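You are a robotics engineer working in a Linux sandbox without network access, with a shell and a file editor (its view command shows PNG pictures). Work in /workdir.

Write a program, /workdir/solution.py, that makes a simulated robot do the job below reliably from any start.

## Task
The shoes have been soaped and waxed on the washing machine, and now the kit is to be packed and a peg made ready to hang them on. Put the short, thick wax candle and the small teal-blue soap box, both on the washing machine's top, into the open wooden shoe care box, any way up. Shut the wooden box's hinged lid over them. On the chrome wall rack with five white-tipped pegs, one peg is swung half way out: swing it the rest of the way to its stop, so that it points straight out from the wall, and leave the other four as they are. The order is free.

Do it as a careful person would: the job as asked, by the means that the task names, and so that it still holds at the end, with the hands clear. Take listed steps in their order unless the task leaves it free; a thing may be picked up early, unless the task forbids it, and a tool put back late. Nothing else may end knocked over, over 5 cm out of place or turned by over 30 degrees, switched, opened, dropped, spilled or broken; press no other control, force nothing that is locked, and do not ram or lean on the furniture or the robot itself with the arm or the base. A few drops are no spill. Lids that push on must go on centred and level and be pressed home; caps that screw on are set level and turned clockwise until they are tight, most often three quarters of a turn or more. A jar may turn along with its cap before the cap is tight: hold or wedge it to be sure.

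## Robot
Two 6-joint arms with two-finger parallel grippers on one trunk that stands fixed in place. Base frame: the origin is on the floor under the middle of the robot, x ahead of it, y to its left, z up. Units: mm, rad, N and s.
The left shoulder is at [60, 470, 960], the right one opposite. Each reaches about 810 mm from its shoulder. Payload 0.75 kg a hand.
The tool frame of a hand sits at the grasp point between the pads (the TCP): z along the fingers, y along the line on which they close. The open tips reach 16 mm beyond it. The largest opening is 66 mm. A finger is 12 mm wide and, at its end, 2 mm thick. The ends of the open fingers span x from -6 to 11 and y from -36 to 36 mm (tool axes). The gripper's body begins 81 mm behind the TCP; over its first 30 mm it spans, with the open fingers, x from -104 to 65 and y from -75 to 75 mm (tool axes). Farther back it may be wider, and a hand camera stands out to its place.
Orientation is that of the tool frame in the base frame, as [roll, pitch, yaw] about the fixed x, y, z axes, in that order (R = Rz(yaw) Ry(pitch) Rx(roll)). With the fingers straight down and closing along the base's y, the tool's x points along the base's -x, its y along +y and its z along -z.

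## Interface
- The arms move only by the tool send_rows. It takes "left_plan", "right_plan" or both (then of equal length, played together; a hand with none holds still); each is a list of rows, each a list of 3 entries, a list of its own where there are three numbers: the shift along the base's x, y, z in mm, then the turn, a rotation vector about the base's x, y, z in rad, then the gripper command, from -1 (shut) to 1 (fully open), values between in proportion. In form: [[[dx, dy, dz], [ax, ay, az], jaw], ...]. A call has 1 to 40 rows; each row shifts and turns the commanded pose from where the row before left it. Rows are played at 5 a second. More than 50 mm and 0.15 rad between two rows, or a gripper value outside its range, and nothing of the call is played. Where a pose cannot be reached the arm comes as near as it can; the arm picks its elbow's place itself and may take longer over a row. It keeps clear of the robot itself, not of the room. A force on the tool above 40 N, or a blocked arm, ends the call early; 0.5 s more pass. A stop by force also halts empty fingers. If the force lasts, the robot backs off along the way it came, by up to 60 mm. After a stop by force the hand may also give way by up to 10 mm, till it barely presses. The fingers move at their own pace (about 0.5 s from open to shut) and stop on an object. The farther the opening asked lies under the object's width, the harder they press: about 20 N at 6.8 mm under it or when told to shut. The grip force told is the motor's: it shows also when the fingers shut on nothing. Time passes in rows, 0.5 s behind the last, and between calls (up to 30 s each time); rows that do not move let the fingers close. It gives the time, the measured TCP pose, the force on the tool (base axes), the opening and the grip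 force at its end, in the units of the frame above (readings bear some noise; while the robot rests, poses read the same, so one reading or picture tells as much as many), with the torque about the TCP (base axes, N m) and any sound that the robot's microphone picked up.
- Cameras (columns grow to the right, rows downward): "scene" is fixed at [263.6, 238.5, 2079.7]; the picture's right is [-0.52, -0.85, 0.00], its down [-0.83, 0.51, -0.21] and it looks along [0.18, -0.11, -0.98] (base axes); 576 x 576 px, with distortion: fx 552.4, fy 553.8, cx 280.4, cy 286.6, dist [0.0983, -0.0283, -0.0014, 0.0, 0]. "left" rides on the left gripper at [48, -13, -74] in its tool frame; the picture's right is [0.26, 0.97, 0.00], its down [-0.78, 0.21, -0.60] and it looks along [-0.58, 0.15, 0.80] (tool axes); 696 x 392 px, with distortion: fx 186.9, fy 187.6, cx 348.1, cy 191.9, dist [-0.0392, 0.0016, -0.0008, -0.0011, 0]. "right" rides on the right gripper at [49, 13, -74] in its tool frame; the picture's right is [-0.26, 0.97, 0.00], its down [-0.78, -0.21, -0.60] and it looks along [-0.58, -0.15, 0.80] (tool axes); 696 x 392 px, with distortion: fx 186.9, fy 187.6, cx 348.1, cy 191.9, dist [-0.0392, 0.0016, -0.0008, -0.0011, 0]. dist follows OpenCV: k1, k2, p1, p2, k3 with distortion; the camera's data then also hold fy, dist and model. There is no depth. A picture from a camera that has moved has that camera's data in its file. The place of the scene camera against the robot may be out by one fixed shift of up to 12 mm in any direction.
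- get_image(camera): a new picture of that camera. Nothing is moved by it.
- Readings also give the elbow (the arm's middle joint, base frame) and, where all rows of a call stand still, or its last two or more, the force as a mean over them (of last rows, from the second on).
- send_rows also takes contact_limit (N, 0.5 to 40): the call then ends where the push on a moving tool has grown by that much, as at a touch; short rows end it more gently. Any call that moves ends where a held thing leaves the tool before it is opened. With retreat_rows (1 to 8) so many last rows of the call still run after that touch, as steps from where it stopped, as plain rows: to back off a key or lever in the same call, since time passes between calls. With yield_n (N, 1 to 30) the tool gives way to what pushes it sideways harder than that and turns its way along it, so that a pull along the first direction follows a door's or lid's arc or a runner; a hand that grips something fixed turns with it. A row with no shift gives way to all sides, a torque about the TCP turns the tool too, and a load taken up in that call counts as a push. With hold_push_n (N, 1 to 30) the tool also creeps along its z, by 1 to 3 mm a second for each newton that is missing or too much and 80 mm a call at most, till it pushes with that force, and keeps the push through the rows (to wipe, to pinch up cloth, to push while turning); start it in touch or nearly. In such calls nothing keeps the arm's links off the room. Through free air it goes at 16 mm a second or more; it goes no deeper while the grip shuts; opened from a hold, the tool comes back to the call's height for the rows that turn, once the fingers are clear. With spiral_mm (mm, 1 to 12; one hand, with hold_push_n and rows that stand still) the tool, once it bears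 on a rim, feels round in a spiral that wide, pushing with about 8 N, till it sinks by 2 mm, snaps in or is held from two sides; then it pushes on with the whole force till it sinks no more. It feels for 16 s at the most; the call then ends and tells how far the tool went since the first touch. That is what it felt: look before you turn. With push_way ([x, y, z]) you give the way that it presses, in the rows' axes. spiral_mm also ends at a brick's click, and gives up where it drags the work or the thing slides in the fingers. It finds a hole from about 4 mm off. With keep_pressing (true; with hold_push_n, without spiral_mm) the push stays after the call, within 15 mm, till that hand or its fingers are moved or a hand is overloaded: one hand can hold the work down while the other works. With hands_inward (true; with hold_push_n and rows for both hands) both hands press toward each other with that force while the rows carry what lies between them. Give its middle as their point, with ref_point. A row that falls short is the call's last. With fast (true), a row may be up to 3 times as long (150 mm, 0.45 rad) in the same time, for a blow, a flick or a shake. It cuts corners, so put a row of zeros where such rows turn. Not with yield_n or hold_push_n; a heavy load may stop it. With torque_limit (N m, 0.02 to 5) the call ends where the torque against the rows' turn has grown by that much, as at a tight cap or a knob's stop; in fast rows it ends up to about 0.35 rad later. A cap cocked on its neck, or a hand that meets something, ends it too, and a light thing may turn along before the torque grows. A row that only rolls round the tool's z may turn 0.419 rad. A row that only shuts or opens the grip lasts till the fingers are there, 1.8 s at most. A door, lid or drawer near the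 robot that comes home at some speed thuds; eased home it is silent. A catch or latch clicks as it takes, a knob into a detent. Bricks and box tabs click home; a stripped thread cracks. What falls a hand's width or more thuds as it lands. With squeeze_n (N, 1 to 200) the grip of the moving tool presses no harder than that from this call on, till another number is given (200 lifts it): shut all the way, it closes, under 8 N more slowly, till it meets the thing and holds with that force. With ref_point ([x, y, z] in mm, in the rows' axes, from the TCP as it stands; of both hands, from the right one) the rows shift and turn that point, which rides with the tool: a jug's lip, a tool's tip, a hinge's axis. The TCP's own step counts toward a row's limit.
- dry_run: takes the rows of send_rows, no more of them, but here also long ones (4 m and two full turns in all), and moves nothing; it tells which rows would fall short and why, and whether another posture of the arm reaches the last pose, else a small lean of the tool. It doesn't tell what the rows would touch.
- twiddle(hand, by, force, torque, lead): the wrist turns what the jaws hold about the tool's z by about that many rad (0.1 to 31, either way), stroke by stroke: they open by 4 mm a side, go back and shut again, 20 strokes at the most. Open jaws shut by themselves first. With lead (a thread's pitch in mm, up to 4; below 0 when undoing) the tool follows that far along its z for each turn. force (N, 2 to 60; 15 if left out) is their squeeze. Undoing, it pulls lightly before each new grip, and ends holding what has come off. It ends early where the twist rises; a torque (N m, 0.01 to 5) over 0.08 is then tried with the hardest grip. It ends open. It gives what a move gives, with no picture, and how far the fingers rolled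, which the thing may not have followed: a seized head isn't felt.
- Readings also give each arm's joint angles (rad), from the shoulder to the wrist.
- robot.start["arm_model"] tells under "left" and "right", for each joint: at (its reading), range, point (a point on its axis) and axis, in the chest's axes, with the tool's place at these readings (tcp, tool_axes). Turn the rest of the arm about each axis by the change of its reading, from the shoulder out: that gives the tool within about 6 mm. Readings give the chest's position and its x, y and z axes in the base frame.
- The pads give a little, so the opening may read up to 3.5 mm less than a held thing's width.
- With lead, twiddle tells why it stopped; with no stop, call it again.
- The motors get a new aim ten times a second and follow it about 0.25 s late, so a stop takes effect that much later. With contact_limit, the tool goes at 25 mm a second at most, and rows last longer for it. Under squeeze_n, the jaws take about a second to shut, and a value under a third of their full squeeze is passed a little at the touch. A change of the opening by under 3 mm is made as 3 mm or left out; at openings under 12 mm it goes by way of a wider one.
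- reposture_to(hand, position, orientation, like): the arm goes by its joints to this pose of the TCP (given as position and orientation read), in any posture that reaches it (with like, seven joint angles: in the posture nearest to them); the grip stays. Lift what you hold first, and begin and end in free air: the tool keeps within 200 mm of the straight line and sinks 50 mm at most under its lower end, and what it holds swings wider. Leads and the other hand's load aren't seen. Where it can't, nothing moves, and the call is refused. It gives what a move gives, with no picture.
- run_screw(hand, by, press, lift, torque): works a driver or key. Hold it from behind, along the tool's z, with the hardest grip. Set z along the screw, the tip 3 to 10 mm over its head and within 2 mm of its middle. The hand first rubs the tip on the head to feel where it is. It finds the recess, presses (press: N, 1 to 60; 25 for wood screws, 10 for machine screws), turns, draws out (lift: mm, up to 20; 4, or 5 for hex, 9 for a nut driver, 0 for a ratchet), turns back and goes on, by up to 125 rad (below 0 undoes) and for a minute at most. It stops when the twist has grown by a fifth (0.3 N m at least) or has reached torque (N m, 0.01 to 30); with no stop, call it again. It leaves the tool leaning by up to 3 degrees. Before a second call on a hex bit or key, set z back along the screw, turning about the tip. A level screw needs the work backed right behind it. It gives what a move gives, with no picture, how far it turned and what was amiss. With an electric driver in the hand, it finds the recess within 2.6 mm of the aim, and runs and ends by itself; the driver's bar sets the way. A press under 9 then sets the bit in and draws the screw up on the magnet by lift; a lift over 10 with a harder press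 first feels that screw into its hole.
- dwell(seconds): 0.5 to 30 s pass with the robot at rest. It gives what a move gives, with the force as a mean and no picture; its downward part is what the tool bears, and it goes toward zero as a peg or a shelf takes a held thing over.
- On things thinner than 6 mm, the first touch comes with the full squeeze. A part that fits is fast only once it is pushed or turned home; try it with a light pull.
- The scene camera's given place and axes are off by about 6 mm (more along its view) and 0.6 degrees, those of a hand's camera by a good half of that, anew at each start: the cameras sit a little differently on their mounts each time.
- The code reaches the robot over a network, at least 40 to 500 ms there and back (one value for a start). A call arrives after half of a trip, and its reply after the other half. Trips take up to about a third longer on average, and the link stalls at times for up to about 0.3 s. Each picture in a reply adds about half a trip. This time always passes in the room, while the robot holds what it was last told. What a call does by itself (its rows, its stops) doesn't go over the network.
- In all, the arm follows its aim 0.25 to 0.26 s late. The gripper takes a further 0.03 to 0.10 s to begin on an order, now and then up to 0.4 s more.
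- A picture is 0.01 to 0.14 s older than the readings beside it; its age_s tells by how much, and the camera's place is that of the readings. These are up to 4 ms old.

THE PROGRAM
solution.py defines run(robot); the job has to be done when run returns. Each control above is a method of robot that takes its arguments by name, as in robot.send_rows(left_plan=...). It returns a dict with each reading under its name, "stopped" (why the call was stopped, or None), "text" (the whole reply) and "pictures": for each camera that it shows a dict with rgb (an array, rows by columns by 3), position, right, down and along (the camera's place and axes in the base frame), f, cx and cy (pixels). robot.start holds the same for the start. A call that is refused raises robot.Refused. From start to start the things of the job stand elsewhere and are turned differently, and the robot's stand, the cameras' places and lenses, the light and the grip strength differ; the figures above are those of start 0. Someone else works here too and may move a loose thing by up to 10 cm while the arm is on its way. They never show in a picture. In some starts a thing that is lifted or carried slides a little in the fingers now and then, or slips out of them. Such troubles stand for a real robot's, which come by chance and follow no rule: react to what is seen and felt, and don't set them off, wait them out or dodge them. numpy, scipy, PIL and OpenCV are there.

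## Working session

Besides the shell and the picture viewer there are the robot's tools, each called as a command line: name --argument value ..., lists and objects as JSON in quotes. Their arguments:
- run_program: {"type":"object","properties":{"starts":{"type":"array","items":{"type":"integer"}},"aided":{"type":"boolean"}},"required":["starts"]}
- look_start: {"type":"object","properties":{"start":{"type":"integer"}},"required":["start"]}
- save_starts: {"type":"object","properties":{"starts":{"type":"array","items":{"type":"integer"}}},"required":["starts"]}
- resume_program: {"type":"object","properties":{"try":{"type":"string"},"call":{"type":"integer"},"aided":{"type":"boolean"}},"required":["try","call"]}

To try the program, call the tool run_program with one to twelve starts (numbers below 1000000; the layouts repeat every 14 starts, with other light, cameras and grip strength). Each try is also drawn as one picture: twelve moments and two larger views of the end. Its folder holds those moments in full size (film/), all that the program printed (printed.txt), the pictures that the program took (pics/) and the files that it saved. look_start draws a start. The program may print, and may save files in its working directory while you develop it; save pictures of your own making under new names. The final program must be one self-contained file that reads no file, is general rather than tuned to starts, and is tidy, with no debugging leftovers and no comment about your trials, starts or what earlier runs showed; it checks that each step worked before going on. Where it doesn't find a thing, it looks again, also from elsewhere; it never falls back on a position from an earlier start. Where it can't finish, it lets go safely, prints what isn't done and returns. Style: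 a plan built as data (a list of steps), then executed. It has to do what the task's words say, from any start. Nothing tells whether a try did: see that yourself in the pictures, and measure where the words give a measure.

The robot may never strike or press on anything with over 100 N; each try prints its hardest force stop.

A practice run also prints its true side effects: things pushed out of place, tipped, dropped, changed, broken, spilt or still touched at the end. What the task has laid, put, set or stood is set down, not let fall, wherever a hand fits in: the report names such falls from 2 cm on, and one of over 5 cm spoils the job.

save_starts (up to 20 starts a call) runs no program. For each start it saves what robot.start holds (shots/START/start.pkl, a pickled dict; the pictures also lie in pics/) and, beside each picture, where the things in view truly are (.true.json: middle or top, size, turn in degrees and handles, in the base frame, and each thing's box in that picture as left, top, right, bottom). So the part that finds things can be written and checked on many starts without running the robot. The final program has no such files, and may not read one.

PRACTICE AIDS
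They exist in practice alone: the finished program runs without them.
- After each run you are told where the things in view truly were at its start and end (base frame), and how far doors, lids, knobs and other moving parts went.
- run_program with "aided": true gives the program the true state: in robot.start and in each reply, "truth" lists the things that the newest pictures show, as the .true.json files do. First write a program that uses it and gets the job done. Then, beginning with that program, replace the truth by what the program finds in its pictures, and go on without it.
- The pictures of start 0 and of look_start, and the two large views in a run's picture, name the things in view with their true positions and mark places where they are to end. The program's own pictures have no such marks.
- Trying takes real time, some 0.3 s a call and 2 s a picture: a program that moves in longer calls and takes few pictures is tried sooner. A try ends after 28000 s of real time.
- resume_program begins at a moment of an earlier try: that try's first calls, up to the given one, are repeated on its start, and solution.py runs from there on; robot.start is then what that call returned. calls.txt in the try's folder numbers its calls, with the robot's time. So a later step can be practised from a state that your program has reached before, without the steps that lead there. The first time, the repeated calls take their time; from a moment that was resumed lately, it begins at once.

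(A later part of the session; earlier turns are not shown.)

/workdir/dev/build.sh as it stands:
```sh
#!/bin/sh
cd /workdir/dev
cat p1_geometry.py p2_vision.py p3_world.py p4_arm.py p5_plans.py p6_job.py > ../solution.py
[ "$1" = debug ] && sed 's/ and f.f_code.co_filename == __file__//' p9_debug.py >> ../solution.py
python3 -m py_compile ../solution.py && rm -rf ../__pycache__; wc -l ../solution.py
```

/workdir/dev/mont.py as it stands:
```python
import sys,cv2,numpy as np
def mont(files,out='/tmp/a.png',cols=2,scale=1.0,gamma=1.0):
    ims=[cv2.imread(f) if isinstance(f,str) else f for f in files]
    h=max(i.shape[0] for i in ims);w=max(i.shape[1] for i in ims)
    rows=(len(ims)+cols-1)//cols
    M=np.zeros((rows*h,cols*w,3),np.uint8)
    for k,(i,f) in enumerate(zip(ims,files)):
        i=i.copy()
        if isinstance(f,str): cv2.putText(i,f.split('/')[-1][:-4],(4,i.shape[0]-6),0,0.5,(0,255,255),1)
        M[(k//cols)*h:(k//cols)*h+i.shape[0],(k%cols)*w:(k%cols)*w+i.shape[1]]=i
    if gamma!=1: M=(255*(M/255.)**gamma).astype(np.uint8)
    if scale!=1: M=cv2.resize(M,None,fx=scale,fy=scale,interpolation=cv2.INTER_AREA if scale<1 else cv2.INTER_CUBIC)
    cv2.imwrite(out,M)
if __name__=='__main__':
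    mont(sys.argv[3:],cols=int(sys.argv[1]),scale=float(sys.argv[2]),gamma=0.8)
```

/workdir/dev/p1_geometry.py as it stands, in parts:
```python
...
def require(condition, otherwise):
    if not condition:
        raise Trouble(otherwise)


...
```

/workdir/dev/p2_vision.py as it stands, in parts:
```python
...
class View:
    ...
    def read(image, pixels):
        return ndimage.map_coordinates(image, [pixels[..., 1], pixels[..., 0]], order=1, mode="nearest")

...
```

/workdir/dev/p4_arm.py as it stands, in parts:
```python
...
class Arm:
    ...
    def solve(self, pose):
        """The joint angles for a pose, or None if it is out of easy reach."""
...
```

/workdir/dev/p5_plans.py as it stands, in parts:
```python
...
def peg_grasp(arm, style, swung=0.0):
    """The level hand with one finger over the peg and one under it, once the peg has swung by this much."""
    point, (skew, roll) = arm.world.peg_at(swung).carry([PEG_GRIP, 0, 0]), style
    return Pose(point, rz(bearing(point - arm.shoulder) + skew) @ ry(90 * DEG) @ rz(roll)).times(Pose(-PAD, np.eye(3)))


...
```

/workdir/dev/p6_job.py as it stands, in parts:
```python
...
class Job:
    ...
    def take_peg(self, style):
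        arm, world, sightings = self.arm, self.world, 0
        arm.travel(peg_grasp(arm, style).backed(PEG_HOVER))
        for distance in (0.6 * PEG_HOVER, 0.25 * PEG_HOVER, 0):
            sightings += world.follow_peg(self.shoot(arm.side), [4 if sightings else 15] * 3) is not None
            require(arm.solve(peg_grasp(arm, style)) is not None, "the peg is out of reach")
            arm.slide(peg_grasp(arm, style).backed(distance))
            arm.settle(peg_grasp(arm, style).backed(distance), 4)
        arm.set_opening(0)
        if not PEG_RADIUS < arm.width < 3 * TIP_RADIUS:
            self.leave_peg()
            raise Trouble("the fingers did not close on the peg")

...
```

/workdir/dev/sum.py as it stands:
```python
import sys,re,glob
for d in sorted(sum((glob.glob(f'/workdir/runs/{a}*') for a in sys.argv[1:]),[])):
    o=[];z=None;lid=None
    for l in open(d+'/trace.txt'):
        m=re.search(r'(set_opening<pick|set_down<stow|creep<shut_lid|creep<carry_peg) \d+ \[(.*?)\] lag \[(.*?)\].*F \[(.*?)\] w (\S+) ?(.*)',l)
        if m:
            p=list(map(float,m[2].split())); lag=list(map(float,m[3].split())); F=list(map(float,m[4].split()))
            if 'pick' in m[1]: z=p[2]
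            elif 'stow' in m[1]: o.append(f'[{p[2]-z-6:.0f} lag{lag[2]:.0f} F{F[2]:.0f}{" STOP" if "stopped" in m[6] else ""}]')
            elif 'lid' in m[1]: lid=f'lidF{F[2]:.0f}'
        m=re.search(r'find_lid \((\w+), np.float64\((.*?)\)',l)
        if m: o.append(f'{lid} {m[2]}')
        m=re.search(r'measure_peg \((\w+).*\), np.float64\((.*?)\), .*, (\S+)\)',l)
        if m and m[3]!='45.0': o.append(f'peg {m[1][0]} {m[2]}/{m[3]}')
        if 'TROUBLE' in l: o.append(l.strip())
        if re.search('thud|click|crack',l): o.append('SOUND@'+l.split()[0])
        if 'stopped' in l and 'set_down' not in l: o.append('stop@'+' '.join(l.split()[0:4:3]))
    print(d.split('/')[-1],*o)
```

View /tmp/a.png

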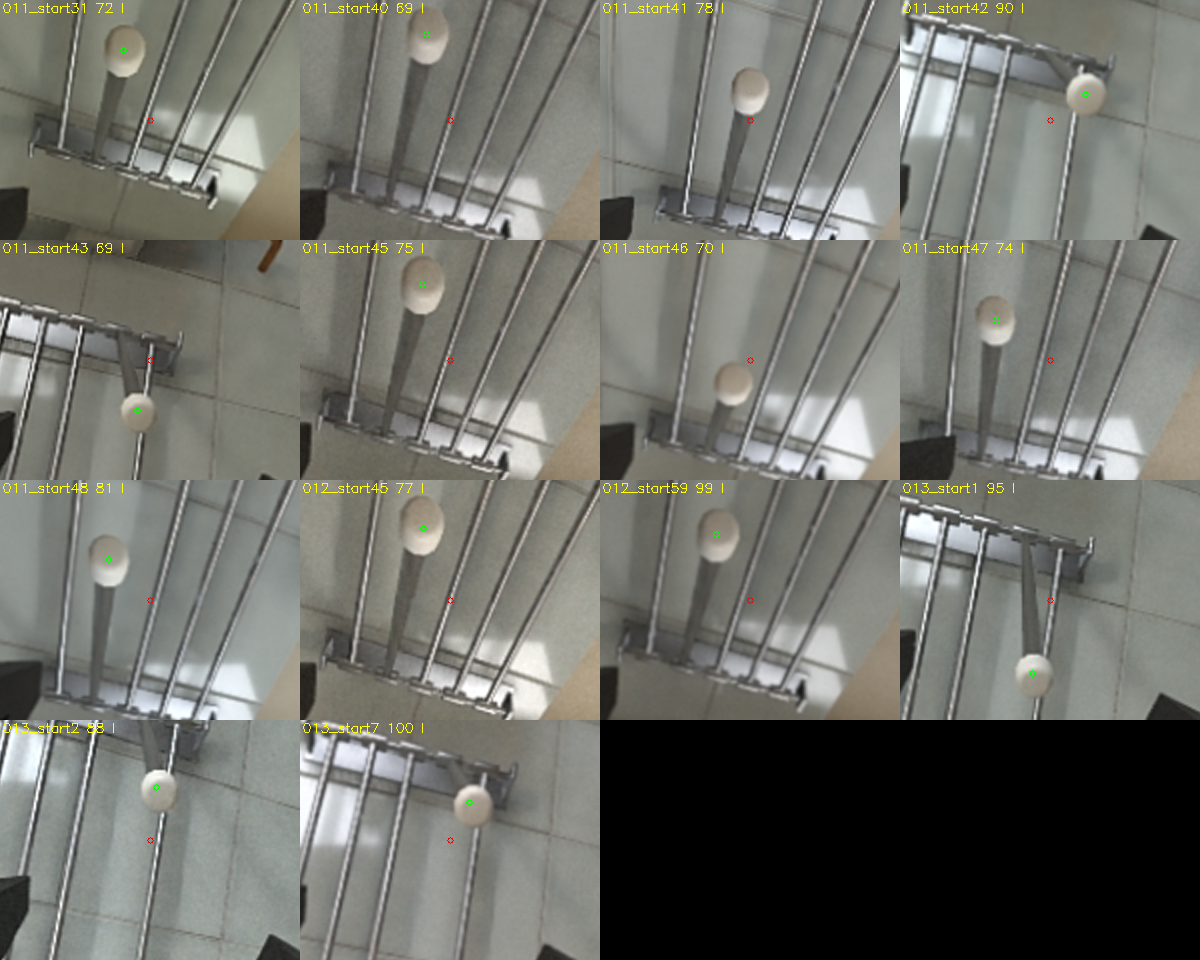

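```bash
cd /workdir/dev; cat > /tmp/e21.py <<'E'
p='/workdir/dev/p6_job.py'; s=open(p).read()
old='''            require(arm.solve(peg_grasp(arm, style)) is not None, "the peg is out of reach")
'''
new='''            require(sightings or distance, "the hand's camera does not show the peg")
            require(arm.solve(peg_grasp(arm, style)) is not None, "the peg is out of reach")
'''
assert old in s; open(p,'w').write(s.replace(old,new))
E
python3 /tmp/e21.py; ./build.sh debug
```

```text
1563 ../solution.py
```

run_program --starts '[70,60,61,62,68,69,66,73]' --aided true

```text
start 70: the program ran to its end; ended at 192 s after 120 calls; force stops 1, the hardest at 40 N; side effects: none; picture: runs/014_start70/film.png
truly, at the start (base frame, mm): pillar candle middle [307.0, 389.0, 875.0], turned 138.0 degrees; shoe care box middle [444.0, 251.0, 910.0], turned 176.0 degrees; laundry soap box middle [402.0, 380.0, 880.0], turned -6.0 degrees; shoe care box lid middle [437.0, 157.0, 1046.0], turned to 100.0 degrees (shut 0.0, open 100.0); second towel arm middle [704.0, 56.0, 1165.0], turned to 45.0 degrees (shut 0.0, open 95.0); floor rag middle [420.0, 549.0, 862.0], its own corners [[423.0, 576.0, 853.0], [490.0, 458.0, 853.0], [287.0, 563.0, 855.0], [466.0, 669.0, 856.0]], 55% lying open; washing machine program dial middle [256.0, 435.0, 776.0], turned to 0.0 degrees (shut 0.0, open 315.0); washing machine soap drawer middle [347.0, 616.0, 770.0], slid to 0.0 (shut 0.0, open 200.0); washing powder bag middle [669.0, 580.0, 955.0], turned -90.0 degrees
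truly, at the end (base frame, mm): shoe care box middle [502.0, 216.0, 910.0], turned 173.0 degrees; shoe care box lid middle [502.0, 217.0, 974.0], turned to -0.0 degrees (shut 0.0, open 100.0); second towel arm middle [661.0, -63.0, 1165.0], turned to 95.0 degrees (shut 0.0, open 95.0); floor rag middle [420.0, 549.0, 862.0], its own corners [[423.0, 576.0, 853.0], [490.0, 458.0, 853.0], [287.0, 563.0, 855.0], [466.0, 669.0, 856.0]], 55% lying open; washing machine program dial middle [256.0, 435.0, 776.0], turned to 0.0 degrees (shut 0.0, open 315.0); washing machine soap drawer middle [347.0, 616.0, 770.0], slid to 0.0 (shut 0.0, open 200.0)
truly, parts that move: shoe care box lid turns from 0 (shut) to 100 (open) degrees: 100 at the start, -0 to 100 on the way, -0 at the end; second towel arm turns from 0 (shut) to 95 (open) degrees: 45 at the start, 45 to 95 on the way, 95 at the end; washing machine program dial turns from 0 (shut) to 315 (open) degrees: 0 at the start, 0 to 0 on the way, 0 at the end; washing machine soap drawer slides from 0 (shut) to 200 (open) mm: 0 at the start, 0 to 0 on the way, 0 at the end; spark button slides from 0 (shut) to 3 (open) mm: -0 at the start, -0 to -0 on the way, -0 at the end; water heater knob turns from 0 (shut) to 130 (open) degrees: 0 at the start, 0 to 0 on the way, 0 at the end; lowest towel arm turns from 0 (shut) to 95 (open) degrees: 0 at the start, 0 to 0 on the way, 0 at the end; middle towel arm turns from 0 (shut) to 95 (open) degrees: 0 at the start, 0 to 0 on the way, 0 at the end
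All done.

start 60: the program ran to its end; ended at 223 s after 146 calls; force stops 0; side effects: candle on the floor; picture: runs/014_start60/film.png
truly, at the start (base frame, mm): pillar candle middle [299.0, 308.0, 875.0], turned 96.0 degrees; shoe care box middle [507.0, 179.0, 910.0], turned 162.0 degrees; laundry soap box middle [398.0, 325.0, 880.0], turned 0.0 degrees; shoe care box lid middle [478.0, 89.0, 1046.0], turned to 100.0 degrees (shut 0.0, open 100.0); second towel arm middle [704.0, 6.0, 1165.0], turned to 45.0 degrees (shut 0.0, open 95.0); floor rag middle [420.0, 499.0, 862.0], its own corners [[423.0, 526.0, 853.0], [490.0, 408.0, 853.0], [287.0, 513.0, 855.0], [466.0, 619.0, 856.0]], 55% lying open; spark button middle [640.0, -490.0, 1230.0], slid to -0.0 (shut 0.0, open 3.0); water heater knob middle [630.0, -360.0, 1230.0], turned to 0.0 degrees (shut 0.0, open 130.0); washing machine program dial middle [256.0, 385.0, 776.0], turned to 0.0 degrees (shut 0.0, open 315.0); washing machine soap drawer middle [347.0, 566.0, 770.0], slid to 0.0 (shut 0.0, open 200.0); washing powder bag middle [668.0, 530.0, 955.0], turned -90.0 degrees
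truly, at the end (base frame, mm): shoe care box middle [507.0, 179.0, 910.0], turned 162.0 degrees; laundry soap box middle [575.0, 136.0, 886.0], turned 64.0 degrees; shoe care box lid middle [478.0, 89.0, 1046.0], turned to 100.0 degrees (shut 0.0, open 100.0); second towel arm middle [688.0, -12.0, 1165.0], turned to 54.3 degrees (shut 0.0, open 95.0); floor rag middle [420.0, 499.0, 862.0], its own corners [[423.0, 526.0, 853.0], [490.0, 408.0, 853.0], [287.0, 513.0, 855.0], [466.0, 619.0, 856.0]], 55% lying open; spark button middle [640.0, -490.0, 1230.0], slid to -0.0 (shut 0.0, open 3.0); water heater knob middle [630.0, -360.0, 1230.0], turned to 0.0 degrees (shut 0.0, open 130.0); washing machine program dial middle [256.0, 385.0, 776.0], turned to 0.0 degrees (shut 0.0, open 315.0)
truly, parts that move: shoe care box lid turns from 0 (shut) to 100 (open) degrees: 100 at the start, 100 to 100 on the way, 100 at the end; second towel arm turns from 0 (shut) to 95 (open) degrees: 45 at the start, 45 to 54.3 on the way, 54.3 at the end; spark button slides from 0 (shut) to 3 (open) mm: -0 at the start, -0 to -0 on the way, -0 at the end; water heater knob turns from 0 (shut) to 130 (open) degrees: 0 at the start, 0 to 0 on the way, 0 at the end; washing machine program dial turns from 0 (shut) to 315 (open) degrees: 0 at the start, 0 to 0 on the way, 0 at the end; washing machine soap drawer slides from 0 (shut) to 200 (open) mm: 0 at the start, 0 to 0 on the way, 0 at the end; washing machine power button slides from 0 (shut) to 2 (open) mm: -0 at the start, -0 to -0 on the way, -0 at the end; washing machine start button slides from 0 (shut) to 2 (open) mm: -0 at the start, -0 to -0 on the way, -0 at the end
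Trouble: the thing slipped out of the fingers.
  at call 45
Trouble: the thing slipped out of the fingers.
  at call 57
Trouble: the candle is nowhere to be seen.
  at call 76
Trouble: the candle is nowhere to be seen.
  at call 93
Trouble: the candle is nowhere to be seen.
  at call 110
Trouble: the candle is nowhere to be seen.
  at call 127
Trouble: neither hand can swing the peg any farther.
  at call 143
Trouble: neither hand can swing the peg any farther.
  at call 144
Trouble: neither hand can swing the peg any farther.
  at call 145
Not done: put the candle into the wooden box; shut the lid; swing the peg out to its stop.

start 61: the program ran to its end; ended at 192 s after 137 calls; force stops 0; side effects: none; picture: runs/014_start61/film.png
truly, at the start (base frame, mm): pillar candle middle [307.0, 343.0, 875.0], turned 40.0 degrees; shoe care box middle [391.0, 220.0, 910.0], turned 180.0 degrees; laundry soap box middle [444.0, 339.0, 880.0], turned 174.0 degrees; shoe care box lid middle [391.0, 125.0, 1046.0], turned to 100.0 degrees (shut 0.0, open 100.0); second towel arm middle [704.0, 56.0, 1165.0], turned to 45.0 degrees (shut 0.0, open 95.0); floor rag middle [420.0, 549.0, 862.0], its own corners [[423.0, 576.0, 853.0], [490.0, 458.0, 853.0], [287.0, 563.0, 855.0], [466.0, 669.0, 856.0]], 55% lying open; water heater knob middle [630.0, -310.0, 1230.0], turned to 0.0 degrees (shut 0.0, open 130.0); washing machine program dial middle [256.0, 435.0, 776.0], turned to 0.0 degrees (shut 0.0, open 315.0); washing machine soap drawer middle [347.0, 616.0, 770.0], slid to 0.0 (shut 0.0, open 200.0); washing powder bag middle [671.0, 580.0, 955.0], turned -90.0 degrees
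truly, at the end (base frame, mm): shoe care box middle [391.0, 220.0, 910.0], turned 180.0 degrees; shoe care box lid middle [391.0, 221.0, 974.0], turned to -0.0 degrees (shut 0.0, open 100.0); second towel arm middle [661.0, -63.0, 1165.0], turned to 95.0 degrees (shut 0.0, open 95.0); floor rag middle [420.0, 549.0, 862.0], its own corners [[423.0, 576.0, 853.0], [490.0, 458.0, 853.0], [287.0, 563.0, 855.0], [466.0, 669.0, 856.0]], 55% lying open; water heater knob middle [630.0, -310.0, 1230.0], turned to 0.0 degrees (shut 0.0, open 130.0); washing machine program dial middle [256.0, 435.0, 776.0], turned to 0.0 degrees (shut 0.0, open 315.0); washing machine soap drawer middle [347.0, 616.0, 770.0], slid to 0.0 (shut 0.0, open 200.0)
truly, parts that move: shoe care box lid turns from 0 (shut) to 100 (open) degrees: 100 at the start, -0 to 100 on the way, -0 at the end; second towel arm turns from 0 (shut) to 95 (open) degrees: 45 at the start, 45 to 95 on the way, 95 at the end; water heater knob turns from 0 (shut) to 130 (open) degrees: 0 at the start, 0 to 0 on the way, 0 at the end; washing machine program dial turns from 0 (shut) to 315 (open) degrees: 0 at the start, 0 to 0 on the way, 0 at the end; washing machine soap drawer slides from 0 (shut) to 200 (open) mm: 0 at the start, 0 to 0 on the way, 0 at the end; washing machine start button slides from 0 (shut) to 2 (open) mm: -0 at the start, -0 to -0 on the way, -0 at the end; lowest towel arm turns from 0 (shut) to 95 (open) degrees: 0 at the start, 0 to 0 on the way, 0 at the end; middle towel arm turns from 0 (shut) to 95 (open) degrees: 0 at the start, 0 to 0 on the way, 0 at the end
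All done.

start 62: the program ran to its end; ended at 188 s after 108 calls; force stops 1, the hardest at 40 N; side effects: none; picture: runs/014_start62/film.png
truly, at the start (base frame, mm): pillar candle middle [279.0, 379.0, 875.0], turned -137.0 degrees; shoe care box middle [370.0, 192.0, 910.0], turned 180.0 degrees; laundry soap box middle [436.0, 337.0, 880.0], turned -74.0 degrees; shoe care box lid middle [370.0, 97.0, 1046.0], turned to 100.0 degrees (shut 0.0, open 100.0); second towel arm middle [654.0, 56.0, 1165.0], turned to 45.0 degrees (shut 0.0, open 95.0); floor rag middle [370.0, 549.0, 862.0], its own corners [[373.0, 576.0, 853.0], [440.0, 458.0, 853.0], [237.0, 563.0, 855.0], [416.0, 669.0, 856.0]], 55% lying open; washing machine program dial middle [206.0, 435.0, 776.0], turned to 0.0 degrees (shut 0.0, open 315.0); washing machine soap drawer middle [297.0, 616.0, 770.0], slid to 0.0 (shut 0.0, open 200.0); washing powder bag middle [650.0, 552.0, 955.0], turned -90.0 degrees
truly, at the end (base frame, mm): shoe care box middle [370.0, 192.0, 910.0], turned 180.0 degrees; shoe care box lid middle [370.0, 193.0, 974.0], turned to -0.0 degrees (shut 0.0, open 100.0); second towel arm middle [611.0, -63.0, 1165.0], turned to 95.0 degrees (shut 0.0, open 95.0); water heater knob middle [580.0, -310.0, 1230.0], turned to 0.0 degrees (shut 0.0, open 130.0); floor rag middle [370.0, 549.0, 862.0], its own corners [[373.0, 576.0, 853.0], [440.0, 458.0, 853.0], [237.0, 563.0, 855.0], [416.0, 669.0, 856.0]], 55% lying open; washing machine program dial middle [206.0, 435.0, 776.0], turned to 0.0 degrees (shut 0.0, open 315.0); washing powder bag middle [650.0, 552.0, 955.0], turned -90.0 degrees; washing machine soap drawer middle [297.0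, 616.0, 770.0], slid to 0.0 (shut 0.0, open 200.0)
truly, parts that move: shoe care box lid turns from 0 (shut) to 100 (open) degrees: 100 at the start, -0 to 100 on the way, -0 at the end; second towel arm turns from 0 (shut) to 95 (open) degrees: 45 at the start, 45 to 95 on the way, 95 at the end; washing machine program dial turns from 0 (shut) to 315 (open) degrees: 0 at the start, 0 to 0 on the way, 0 at the end; washing machine soap drawer slides from 0 (shut) to 200 (open) mm: 0 at the start, 0 to 0 on the way, 0 at the end; lowest towel arm turns from 0 (shut) to 95 (open) degrees: 0 at the start, 0 to 0 on the way, 0 at the end; middle towel arm turns from 0 (shut) to 95 (open) degrees: 0 at the start, 0 to 0 on the way, 0 at the end; fourth towel arm turns from 0 (shut) to 95 (open) degrees: 0 at the start, 0 to 0 on the way, 0 at the end; top towel arm turns from 0 (shut) to 95 (open) degrees: 0 at the start, 0 to 0 on the way, 0 at the end
All done.

start 68: the program ran to its end; ended at 169 s after 122 calls; force stops 0; side effects: none; picture: runs/014_start68/film.png
truly, at the start (base frame, mm): pillar candle middle [302.0, 402.0, 875.0], turned 97.0 degrees; shoe care box middle [397.0, 226.0, 910.0], turned -165.0 degrees; laundry soap box middle [392.0, 388.0, 880.0], turned 164.0 degrees; shoe care box lid middle [421.0, 134.0, 1046.0], turned to 100.0 degrees (shut 0.0, open 100.0); second towel arm middle [704.0, 56.0, 1165.0], turned to 45.0 degrees (shut 0.0, open 95.0); floor rag middle [420.0, 549.0, 862.0], its own corners [[423.0, 576.0, 853.0], [490.0, 458.0, 853.0], [287.0, 563.0, 855.0], [466.0, 669.0, 856.0]], 55% lying open; spark button middle [640.0, -440.0, 1230.0], slid to -0.0 (shut 0.0, open 3.0); water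 heater knob middle [630.0, -310.0, 1230.0], turned to 0.0 degrees (shut 0.0, open 130.0); washing machine program dial middle [256.0, 435.0, 776.0], turned to 0.0 degrees (shut 0.0, open 315.0); washing machine soap drawer middle [347.0, 616.0, 770.0], slid to 0.0 (shut 0.0, open 200.0); washing powder bag middle [664.0, 580.0, 955.0], turned -90.0 degrees
truly, at the end (base frame, mm): shoe care box middle [397.0, 226.0, 910.0], turned -165.0 degrees; shoe care box lid middle [397.0, 227.0, 974.0], turned to -0.0 degrees (shut 0.0, open 100.0); second towel arm middle [660.0, -58.0, 1165.0], turned to 93.1 degrees (shut 0.0, open 95.0); spark button middle [640.0, -440.0, 1230.0], slid to -0.0 (shut 0.0, open 3.0); floor rag middle [420.0, 549.0, 862.0], its own corners [[423.0, 576.0, 853.0], [490.0, 458.0, 853.0], [287.0, 563.0, 855.0], [466.0, 669.0, 856.0]], 55% lying open; water heater knob middle [630.0, -310.0, 1230.0], turned to 0.0 degrees (shut 0.0, open 130.0); washing machine program dial middle [256.0, 435.0, 776.0], turned to 0.0 degrees (shut 0.0, open 315.0); washing machine soap drawer middle [347.0, 616.0, 770.0], slid to 0.0 (shut 0.0, open 200.0)
truly, parts that move: shoe care box lid turns from 0 (shut) to 100 (open) degrees: 100 at the start, -0 to 100 on the way, -0 at the end; second towel arm turns from 0 (shut) to 95 (open) degrees: 45 at the start, 44.9 to 93.1 on the way, 93.1 at the end; spark button slides from 0 (shut) to 3 (open) mm: -0 at the start, -0 to -0 on the way, -0 at the end; water heater knob turns from 0 (shut) to 130 (open) degrees: 0 at the start, 0 to 0 on the way, 0 at the end; washing machine program dial turns from 0 (shut) to 315 (open) degrees: 0 at the start, 0 to 0 on the way, 0 at the end; washing machine soap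 drawer slides from 0 (shut) to 200 (open) mm: 0 at the start, 0 to 0 on the way, 0 at the end; washing machine start button slides from 0 (shut) to 2 (open) mm: -0 at the start, -0 to -0 on the way, -0 at the end; lowest towel arm turns from 0 (shut) to 95 (open) degrees: 0 at the start, 0 to 0 on the way, 0 at the end
Trouble: the peg is not seen.
  at call 118
Trouble: the peg is not seen.
  at call 120
Trouble: the peg is not seen.
  at call 122
Not done: swing the peg out to its stop.

start 69: the program ran to its end; ended at 183 s after 132 calls; force stops 1, the hardest at 40 N; side effects: none; picture: runs/014_start69/film.png
truly, at the start (base frame, mm): pillar candle middle [312.0, 346.0, 875.0], turned 57.0 degrees; shoe care box middle [385.0, 220.0, 910.0], turned 180.0 degrees; laundry soap box middle [428.0, 340.0, 880.0], turned 4.0 degrees; shoe care box lid middle [385.0, 125.0, 1046.0], turned to 100.0 degrees (shut 0.0, open 100.0); second towel arm middle [704.0, 56.0, 1165.0], turned to 45.0 degrees (shut 0.0, open 95.0); floor rag middle [420.0, 549.0, 862.0], its own corners [[423.0, 576.0, 853.0], [490.0, 458.0, 853.0], [287.0, 563.0, 855.0], [466.0, 669.0, 856.0]], 55% lying open; washing machine program dial middle [256.0, 435.0, 776.0], turned to 0.0 degrees (shut 0.0, open 315.0); washing machine soap drawer middle [347.0, 616.0, 770.0], slid to 0.0 (shut 0.0, open 200.0); washing powder bag middle [665.0, 580.0, 955.0], turned -90.0 degrees
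truly, at the end (base frame, mm): shoe care box middle [385.0, 220.0, 910.0], turned 180.0 degrees; shoe care box lid middle [385.0, 221.0, 974.0], turned to -0.0 degrees (shut 0.0, open 100.0); second towel arm middle [661.0, -63.0, 1165.0], turned to 95.0 degrees (shut 0.0, open 95.0); floor rag middle [420.0, 549.0, 862.0], its own corners [[423.0, 576.0, 853.0], [490.0, 458.0, 853.0], [287.0, 563.0, 855.0], [466.0, 669.0, 856.0]], 55% lying open; water heater knob middle [630.0, -310.0, 1230.0], turned to 0.0 degrees (shut 0.0, open 130.0); washing machine program dial middle [256.0, 435.0, 776.0], turned to 0.0 degrees (shut 0.0, open 315.0); washing machine soap drawer middle [347.0, 616.0, 770.0], slid to 0.0 (shut 0.0, open 200.0)
truly, parts that move: shoe care box lid turns from 0 (shut) to 100 (open) degrees: 100 at the start, -0 to 100 on the way, -0 at the end; second towel arm turns from 0 (shut) to 95 (open) degrees: 45 at the start, 45 to 95 on the way, 95 at the end; washing machine program dial turns from 0 (shut) to 315 (open) degrees: 0 at the start, 0 to 0 on the way, 0 at the end; washing machine soap drawer slides from 0 (shut) to 200 (open) mm: 0 at the start, 0 to 0 on the way, 0 at the end; washing machine start button slides from 0 (shut) to 2 (open) mm: -0 at the start, -0 to -0 on the way, -0 at the end; lowest towel arm turns from 0 (shut) to 95 (open) degrees: 0 at the start, 0 to 0 on the way, 0 at the end; middle towel arm turns from 0 (shut) to 95 (open) degrees: 0 at the start, 0 to 0 on the way, 0 at the end; fourth towel arm turns from 0 (shut) to 95 (open) degrees: 0 at the start, 0 to 0 on the way, 0 at the end
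All done.

start 66: the program ran to its end; ended at 172 s after 125 calls; force stops 0; side effects: none; picture: runs/014_start66/film.png
truly, at the start (base frame, mm): pillar candle middle [324.0, 343.0, 875.0], turned 166.0 degrees; shoe care box middle [392.0, 153.0, 910.0], turned -177.0 degrees; laundry soap box middle [474.0, 282.0, 880.0], turned -13.0 degrees; shoe care box lid middle [397.0, 59.0, 1046.0], turned to 100.0 degrees (shut 0.0, open 100.0); second towel arm middle [704.0, 6.0, 1165.0], turned to 45.0 degrees (shut 0.0, open 95.0); floor rag middle [420.0, 499.0, 862.0], its own corners [[423.0, 526.0, 853.0], [490.0, 408.0, 853.0], [287.0, 513.0, 855.0], [466.0, 619.0, 856.0]], 55% lying open; washing machine program dial middle [256.0, 385.0, 776.0], turned to 0.0 degrees (shut 0.0, open 315.0); washing machine soap drawer middle [347.0, 566.0, 770.0], slid to 0.0 (shut 0.0, open 200.0)
truly, at the end (base frame, mm): shoe care box middle [392.0, 153.0, 910.0], turned -177.0 degrees; shoe care box lid middle [392.0, 154.0, 974.0], turned to -0.0 degrees (shut 0.0, open 100.0); second towel arm middle [661.0, -111.0, 1165.0], turned to 94.4 degrees (shut 0.0, open 95.0); floor rag middle [420.0, 499.0, 862.0], its own corners [[423.0, 526.0, 853.0], [490.0, 408.0, 853.0], [287.0, 513.0, 855.0], [466.0, 619.0, 856.0]], 55% lying open; washing machine program dial middle [256.0, 385.0, 776.0], turned to 0.0 degrees (shut 0.0, open 315.0); washing machine soap drawer middle [347.0, 566.0, 770.0], slid to 0.0 (shut 0.0, open 200.0)
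truly, parts that move: shoe care box lid turns from 0 (shut) to 100 (open) degrees: 100 at the start, -0 to 100 on the way, -0 at the end; second towel arm turns from 0 (shut) to 95 (open) degrees: 45 at the start, 45 to 94.4 on the way, 94.4 at the end; washing machine program dial turns from 0 (shut) to 315 (open) degrees: 0 at the start, 0 to 0 on the way, 0 at the end; washing machine soap drawer slides from 0 (shut) to 200 (open) mm: 0 at the start, 0 to 0 on the way, 0 at the end; washing machine start button slides from 0 (shut) to 2 (open) mm: -0 at the start, -0 to -0 on the way, -0 at the end; lowest towel arm turns from 0 (shut) to 95 (open) degrees: 0 at the start, 0 to 0 on the way, 0 at the end; middle towel arm turns from 0 (shut) to 95 (open) degrees: 0 at the start, 0 to 0 on the way, 0 at the end; fourth towel arm turns from 0 (shut) to 95 (open) degrees: 0 at the start, 0 to 0 on the way, 0 at the end
All done.

start 73: the program ran to its end; ended at 258 s after 145 calls; force stops 0; side effects: none; picture: runs/014_start73/film.png
truly, at the start (base frame, mm): pillar candle middle [304.0, 297.0, 875.0], turned 128.0 degrees; shoe care box middle [456.0, 153.0, 910.0], turned -7.0 degrees; laundry soap box middle [506.0, 289.0, 880.0], turned -11.0 degrees; shoe care box lid middle [467.0, 247.0, 1046.0], turned to 100.0 degrees (shut 0.0, open 100.0); second towel arm middle [704.0, 6.0, 1165.0], turned to 45.0 degrees (shut 0.0, open 95.0); floor rag middle [420.0, 499.0, 862.0], its own corners [[423.0, 526.0, 853.0], [490.0, 408.0, 853.0], [287.0, 513.0, 855.0], [466.0, 619.0, 856.0]], 55% lying open; water heater knob middle [630.0, -360.0, 1230.0], turned to 0.0 degrees (shut 0.0, open 130.0); washing machine program dial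 middle [256.0, 385.0, 776.0], turned to 0.0 degrees (shut 0.0, open 315.0); washing machine soap drawer middle [347.0, 566.0, 770.0], slid to 0.0 (shut 0.0, open 200.0)
truly, at the end (base frame, mm): shoe care box middle [456.0, 153.0, 910.0], turned -7.0 degrees; shoe care box lid middle [456.0, 152.0, 974.0], turned to -0.0 degrees (shut 0.0, open 100.0); second towel arm middle [661.0, -113.0, 1165.0], turned to 95.0 degrees (shut 0.0, open 95.0); floor rag middle [420.0, 499.0, 862.0], its own corners [[423.0, 526.0, 853.0], [490.0, 408.0, 853.0], [287.0, 513.0, 855.0], [466.0, 619.0, 856.0]], 55% lying open; water heater knob middle [630.0, -360.0, 1230.0], turned to 0.0 degrees (shut 0.0, open 130.0); washing machine program dial middle [256.0, 385.0, 776.0], turned to 0.0 degrees (shut 0.0, open 315.0)
truly, parts that move: shoe care box lid turns from 0 (shut) to 100 (open) degrees: 100 at the start, -0 to 100 on the way, -0 at the end; second towel arm turns from 0 (shut) to 95 (open) degrees: 45 at the start, 45 to 95 on the way, 95 at the end; water heater knob turns from 0 (shut) to 130 (open) degrees: 0 at the start, 0 to 0 on the way, 0 at the end; washing machine program dial turns from 0 (shut) to 315 (open) degrees: 0 at the start, 0 to 0 on the way, 0 at the end; washing machine soap drawer slides from 0 (shut) to 200 (open) mm: 0 at the start, 0 to 0 on the way, 0 at the end; washing machine power button slides from 0 (shut) to 2 (open) mm: -0 at the start, -0 to -0 on the way, -0 at the end; washing machine start button slides from 0 (shut) to 2 (open) mm: -0 at the start, -0 to -0 on the way, -0 at the end; lowest towel arm turns from 0 (shut) to 95 (open) degrees: 0 at the start, 0 to 0 on the way, 0 at the end
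All done.
```

```bash
cd /workdir/dev; python3 sum.py 014; cat tr.sh; ./tr.sh 014_start60 28 60; echo ....; ./tr.sh 014_start60 126 146
```

```text
014_start60 [27 lag-4 F-2] [18 lag3 F1] stop@45 pick<pack TROUBLE in pack ('candle',) SOUND@57 stop@57 pick<pack TROUBLE in pack ('candle',) TROUBLE in pack ('candle',) TROUBLE in pack ('candle',) TROUBLE in pack ('candle',) TROUBLE in pack ('candle',) peg T -35.5/54.3 TROUBLE in swing_peg () peg T -35.5/54.3 TROUBLE in swing_peg () peg T -35.5/54.3 TROUBLE in swing_peg ()
014_start61 [20 lag4 F6] [4 lag6 F-6 STOP] [21 lag5 F8] [0 lag2 F14] lidF21 0.7 peg T 4.5/95.0
014_start62 [28 lag5 F4] [7 lag2 F10] [19 lag1 F6] [2 lag2 F12] lidF19 2.5 stop@102 creep<carry_peg peg T 6.2/95.0
014_start66 [20 lag4 F4] [6 lag8 F-4 STOP] [23 lag3 F6] [4 lag2 F-0 STOP] lidF19 1.1 peg T 4.7/94.4
014_start68 [22 lag4 F3] [2 lag2 F9] [25 lag4 F6] [4 lag1 F9] lidF16 1.5 peg F 6.5/93.1 peg F 6.5/93.1 TROUBLE in swing_peg () peg F 6.5/93.1 peg F 6.5/93.1 TROUBLE in swing_peg () peg F 6.5/93.1 peg F 6.5/93.1 TROUBLE in swing_peg ()
014_start69 [19 lag4 F4] [5 lag7 F-5 STOP] [19 lag-0 F7] [7 lag6 F-2 STOP] lidF19 0.1 stop@126 creep<carry_peg peg T 5.0/95.0
014_start70 [26 lag5 F4] [4 lag1 F6] [21 lag5 F6] [4 lag6 F-2 STOP] lidF17 0.7 stop@114 creep<carry_peg peg T 5.0/95.0
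014_start73 [28 lag6 F0] [17 lag14 F-1] [14 lag10 F-6 STOP] [22 lag5 F6] [3 lag4 F-4 STOP] lidF18 0.5 peg T 1.8/92.1 peg T 4.7/95.0
#!/bin/sh
# tr.sh RUN FROM TO
awk -v a=$2 -v b=$3 '{ if ($1 ~ /^[0-9]+$/) n=$1; if (n>=a && n<=b) print }' /workdir/runs/$1*/trace.txt | sed 's/  */ /g; s/\[ /[/g; s/ \]/]/g; s/\.\([] ]\)/\1/g; s/stops so far.*//; s/np.float64//g; s/array//g' | cut -c1-190
28 t42 l set_down<stow 6 [570 167 923] lag [-0.7 -1.1 3.4] [-0 -0 0.1] F [-18 10 1] w 39.5 
29 t43 l set_opening<set_down 2 [572 166 924] lag [1.1 -1.8 3.8] [-0.4 -0.3 0.1] F [-8 4 2] w 53.5 
30 t46 l stow<pack 10 [522 184 1032] lag [6.2 -1.6 -17.7] [0.8 1.2 0.5] F [1 -0 -8] w 53.5 
31 LOOK left top850 lid100 box+0.81[-1.1 -4.1] soap+0.94[-1.4 -3.7] candle-0.21[-7.9 -3.6] cpu8
32 t48 l withdraw<travel 5 [505 188 1080] lag [5.1 -2.7 -7.5] [0.3 0.5 0] F [1 0 -8] w 53.5 
33 t49 l set_opening<travel 2 [505 187 1081] lag [2.5 -1.6 -2.5] [0.1 0.2 -0.2] F [8 -3 -3] w 65.5 
34 t54 l travel<pick 20 [293 301 985] lag [-0.5 -0 17] [0.2 3.9 0.3] F [11 -8 2] w 65.5 
35 LOOK left top850 lid100 box+0.91[-1.1 -3] soap+0.89[-5.4 -1.6] candle+0.85[-1.3 0] cpu8
36 t56 l travel<pick 5 [298 305 980] lag [-0.5 0.2 12.7] [0 1.9 0.3] F [6 -3 4] w 65.5 
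37 LOOK left top850 lid100 box+0.91[-1.4 -2.4] soap-0.00[-5.6 -1.6] candle+0.86[-1.2 0.4] cpu8
38 t58 l settle<pick 2 [299 306 966] lag [0.3 0.8 -1.4] [0.1 0.1 -0.3] F [10 -5 3] w 65.5 
39 t59 l pick<pack 4 [298 305 933] lag [-0.5 0.3 5.3] [-0.5 -0.9 -0.3] F [2 0 7] w 65.5 
40 LOOK left top850 lid100 box+0.92[-2 -2.2] soap-0.00[-5.6 -1.6] candle+0.60[-0.5 1.1] cpu9
41 t61 l settle<pick 1 [298 306 925] lag [-1.1 0.4 -2.6] [0.1 -0 0.1] F [-5 2 2] w 65.5 
42 t63 l pick<pack 6 [300 304 889] lag [0.3 -0.9 0.9] [-0.1 -0.1 -0.2] F [2 -1 6] w 65.5 
43 LOOK left top850 lid100 box+0.91[-2.2 -2.4] soap-0.00[-5.7 -1.6] candle-0.50[-0.6 1] cpu9
44 t65 l set_opening<pick 2 [300 305 888] lag [-0.3 0.1 -0.5] [0.1 -0 0] F [0 0 6] w 42.2 
45 t68 l pick<pack 8 [297 306 956] lag [-2.3 0.9 -12] [1 1.7 -0.1] F [3 -2 2] w 0.0 stopped in row 8 (left hand): the held thing left the tool; the commanded pose is now the measured one sto
TROUBLE in pack ('candle',)
46 t69 l set_opening<recover 2 [297 307 956] lag [-0.5 0.2 0] [0.2 -0 -0.1] F [-3 2 -1] w 16.0 
47 LOOK left top850 lid100 box-0.00[-2.1 -2.6] soap-0.00[-5.7 -1.6] candle+0.81[-0.7 2] cpu9
48 t71 l set_opening<travel 2 [297 306 956] lag [-0.3 0 0.1] [-0 0.1 -0.1] F [-4 1 -2] w 65.9 
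49 t73 l travel<pick 6 [285 305 964] lag [2.1 -0.8 -3.3] [0.7 0.4 -0.4] F [11 -7 -1] w 65.9 
50 LOOK left top850 lid100 box+0.94[-1.3 -2.9] soap+0.92[-8.6 -1] candle+0.89[-1.1 0.4] cpu9
51 t75 l pick<pack 4 [283 305 933] lag [0.1 0.5 6.1] [-0 -0.9 0.1] F [2 -0 6] w 65.9 
52 LOOK left top850 lid100 box+0.86[-1.6 -3.1] soap-0.00[-8.7 -1] candle+0.84[-1.1 0.5] cpu9
53 t76 l settle<pick 1 [282 304 927] lag [-0.4 -0.7 0.6] [-0.2 -0.4 0.2] F [0 -2 7] w 65.9 
54 t78 l pick<pack 6 [282 304 886] lag [-0.5 -0.5 -0.4] [0.1 0.2 -0.1] F [1 -1 6] w 65.9 
55 LOOK left top850 lid100 box+0.83[-3.7 -2.2] soap-0.00[-8.8 -0.5] candle+0.74[-0.7 0.4] cpu9
56 t80 l set_opening<pick 2 [283 304 886] lag [-0.6 -0.2 -0.7] [-0.2 0.1 -0.1] F [6 -4 12] w 42.4 
57 t83 l pick<pack 8 [281 306 953] lag [-2.4 1.4 -13.6] [0.9 1.8 -0.1] F [-3 1 -2] w 0.0 stopped in row 8 (left hand): the held thing left the tool; the commanded pose is now the measured on
TROUBLE in pack ('candle',)
58 t84 l set_opening<recover 2 [281 306 953] lag [0.2 0.4 0] [0.1 -0.1 -0.1] F [1 0 0] w 16.0 
59 LOOK left top850 lid100 box-0.00[-3.7 -2.2] soap-0.00[-8.8 -0.5] cpu10
60 LOOK scene top850 lid100 box+0.96[-2.6 -2.5] soap+0.75[-4.2 -2.9] cpu10
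....
126 LOOK left top849 lid100 box+0.96[1.4 3.3] soap+0.88[0.8 6.2] cpu23
127 LOOK scene top849 lid100 box+0.94[1.8 3.5] soap+0.75[0.1 3.3] cpu23
TROUBLE in pack ('candle',)
 follow_peg [564.5 147 1168.1]
 measure_peg (True, ([564.5, 146.9, 1168.1]), (-44.5), -1, 45.0)
129 t196 l travel<take_peg 39 [514 224 1173] lag [-3 1.6 4.7] [0 -0.8 -0.8] F [1 2 5] w 65.9 
 follow_peg [557.7 145.4 1159.4]
131 t198 l take_peg<swing_peg 5 [532 186 1156] lag [-2.2 2.3 -3.4] [0 1 -0.3] F [-13 6 -3] w 65.9 
132 t199 l settle<take_peg 1 [535 183 1159] lag [0.3 -0.9 -0.4] [-0.3 0 0.1] F [-13 7 -2] w 65.9 
 follow_peg [561.9 143.6 1157.9]
134 t202 l take_peg<swing_peg 5 [561 149 1157] lag [1.7 -0.2 -0.5] [-0 0.1 0.2] F [-15 7 -3] w 65.9 
 follow_peg [561.8 144 1159]
136 t204 l take_peg<swing_peg 4 [575 126 1157] lag [0.9 -0.3 -1.9] [-0.1 -0.1 0.1] F [-16 8 -3] w 65.9 
137 t205 l set_opening<take_peg 2 [575 126 1160] lag [0.9 -0.3 2.3] [-0.5 -0.1 0.1] F [-10 7 1] w 9.4 
138 t207 l carry_peg<g 7 [543 86 1160] lag [5.8 3.8 1.2] [-0.1 -0.3 0.5] F [-0 5 0] w 9.7 
 carry_peg (False, ([526.5, 102 , 1159]), (-35.5))
139 t209 l set_opening<leave_peg 2 [539 81 1160] lag [1.8 -1.5 0.8] [-0 -0.2 -0.1] F [-1 2 2] w 65.7 
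140 t210 l leave_peg<swing_peg 3 [528 88 1152] lag [5.1 -4.8 -18.7] [1 1.6 0] F [15 -11 -1] w 65.7 
141 t212 l leave_peg<swing_peg 4 [503 108 1173] lag [-0.3 0.3 2.5] [-0.1 -0.1 -0] F [15 -9 1] w 65.7 
142 t213 l leave_peg<swing_peg 5 [462 136 1177] lag [0.2 -0.1 6] [-0.2 -0.1 -0.1] F [14 -9 1] w 65.7 
 follow_peg [529.1 102.6 1159]
 measure_peg (True, ([529 , 102.6, 1159]), (-35.5), -1, 54.3)
TROUBLE in swing_peg ()
 follow_peg [529 102.6 1159]
 measure_peg (True, ([529 , 102.6, 1159]), (-35.5), -1, 54.3)
TROUBLE in swing_peg ()
 follow_peg [529 102.6 1159]
 measure_peg (True, ([529 , 102.6, 1159]), (-35.5), -1, 54.3)
TROUBLE in swing_peg ()
146 t222 l travel<park 31 [298 475 1170] lag [-2.4 4.6 12] [1.8 1.8 -1.1] F [2 -1 -9] w 65.7 
```

View /workdir/runs/014_start60/film.png

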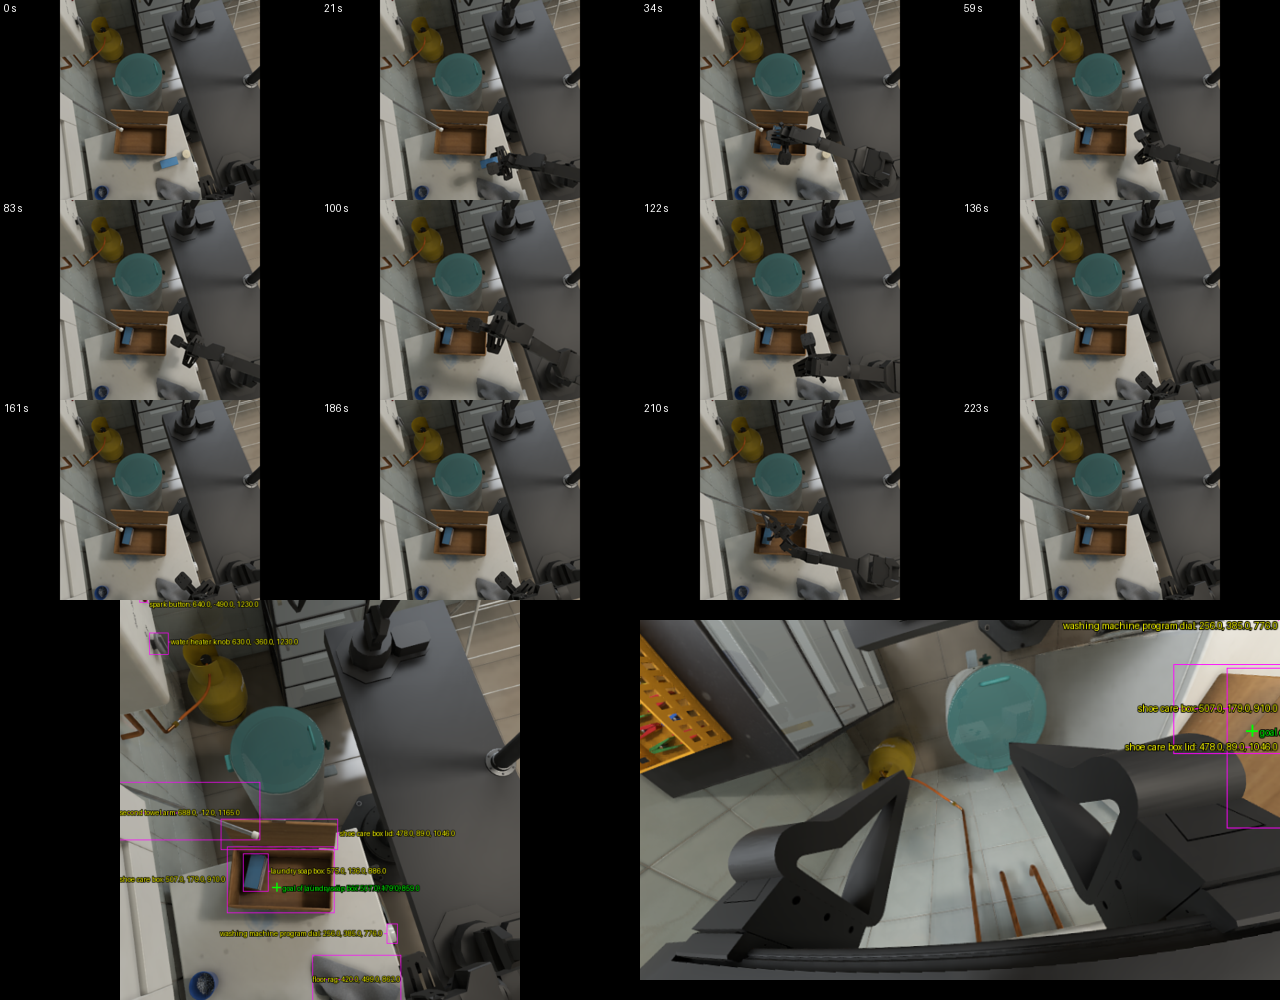

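```bash
cd /workdir/dev; for d in ../runs/009* ../runs/01*; do echo -n "$(basename $d): "; grep -E "set_opening<pick|pick<pack.*left the tool" $d/trace.txt | sed -E 's/^([0-9]+) .* w ([0-9.]+) ?(stopped in row [0-9]+)?.*/\1:\2 \3/' | tr '\n' ' '; echo; done; grep -h "left the tool" ../runs/0*/trace.txt | cut -c1-330; python3 replay.py 014_start60 43 47 55 59
```

```text
009_start15: 16:39.8  47:42.5  
009_start16: 16:39.4  43:42.5  
009_start19: 16:45.6  42:42.5  
009_start20: 23:39.4  53:42.5  
009_start21: 16:39.5  42:42.6  
009_start24: 15:49.8  42:42.6  
010_start26: 17:40.6  49:42.5  
010_start27: 16:46.4  45:42.5  
010_start28: 20:43.5  49:43.3  
010_start31: 19:49.7  
010_start32: 20:40.6  52:42.7  
010_start36: 20:50.0  57:45.1  
010_start37: 16:39.7  38:42.6  
010_start39: 19:41.1  42:42.7  
011_start31: 18:50.0  42:43.5  
011_start40: 15:40.7  38:42.5  
011_start41: 21:46.2  41:42.3  
011_start42: 22:43.3  47:43.3  48:0.0 stopped in row 7 63:42.5  
011_start43: 19:39.5  42:42.4  
011_start44: 16:39.6  40:42.7  
011_start45: 16:48.6  44:42.7  
011_start46: 20:40.6  40:42.3  
011_start47: 19:49.4  47:42.4  
011_start48: 17:39.6  40:42.8  
012_start45: 16:49.3  42:42.5  
012_start49: 18:39.6  41:42.5  
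012_start50: 15:48.6  41:42.9  
012_start51: 28:41.3  52:42.5  
012_start52: 17:49.4  42:42.6  
012_start53: 17:40.7  44:42.8  
012_start58: 16:39.7  35:42.8  
012_start59: 15:48.8  43:42.5  44:0.0 stopped in row 8 67:43.3  
013_start1: 16:39.7  32:39.6  55:42.4  
013_start2: 21:39.6  47:42.9  
013_start7: 16:39.4  40:42.5  55:42.5  
013_start9: 15:39.6  31:39.6  50:42.4  70:42.4  
014_start60: 19:40.7  44:42.2  45:0.0 stopped in row 8 56:42.4  57:0.0 stopped in row 8 
014_start61: 18:45.9  43:42.5  
014_start62: 15:39.6  39:42.5  
014_start66: 17:50.3  41:42.5  
014_start68: 20:40.7  45:42.5  
014_start69: 21:45.6  49:42.5  
014_start70: 16:41.2  44:42.4  
014_start73: 16:48.8  43:42.7  
18 t23 l travel<stow 34 [ 500.  325. 1068.] lag [ 42.4 193.3  11.2] [-27.2  34.   82.7] F [-14.   0.  -7.] w 0.0 stopped in row 6 (left hand): the held thing left the tool; the commanded pose is now the measured one stopped in row 6 (left hand): the held thing left the tool; the commanded pose is now the measured one
34 t40 l pick<pack 8 [494. 333. 954.] lag [ -2.   -2.5 -24.4] [ 0.3  2.6 -0.4] F [-5.  1. -2.] w 0.0 stopped in row 8 (left hand): the held thing left the tool; the commanded pose is now the measured one stopped in row 8 (left hand): the held thing left the tool; the commanded pose is now the measured one
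99 t179 l carry_peg<g 20 [ 482.  -89. 1161.] lag [ 4.7 15.3 -1.9] [-0.1  0.2  1.3] F [ 2. -3. -0.] w 0.0 stopped in row 19 (left hand): the held thing left the tool; the commanded pose is now the measured one stopped in row 19 (left hand): the held thing left the tool; the commanded pose is now the measured one
48 t75 l pick<pack 8 [297. 400. 949.] lag [ -3.1  -2.3 -17.6] [ 0.4  1.8 -0. ] F [-2.  2. -1.] w 0.0 stopped in row 7 (left hand): the held thing left the tool; the commanded pose is now the measured one stopped in row 7 (left hand): the held thing left the tool; the commanded pose is now the measured one
44 t70 l pick<pack 8 [305. 310. 955.] lag [ -3.2  -1.  -13.3] [ 0.9  1.8 -0.1] F [-2.  2. -1.] w 0.0 stopped in row 8 (left hand): the held thing left the tool; the commanded pose is now the measured one stopped in row 8 (left hand): the held thing left the tool; the commanded pose is now the measured one
45 t68 l pick<pack 8 [297. 306. 956.] lag [ -2.3   0.9 -12. ] [ 1.   1.7 -0.1] F [ 3. -2.  2.] w 0.0 stopped in row 8 (left hand): the held thing left the tool; the commanded pose is now the measured one stopped in row 8 (left hand): the held thing left the tool; the commanded pose is now the measured one
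57 t83 l pick<pack 8 [281. 306. 953.] lag [ -2.4   1.4 -13.6] [ 0.9  1.8 -0.1] F [-3.  1. -2.] w 0.0 stopped in row 8 (left hand): the held thing left the tool; the commanded pose is now the measured one heard: thud stopped in row 8 (left hand): the held thing left the tool; the commanded pose is now the measured one
```

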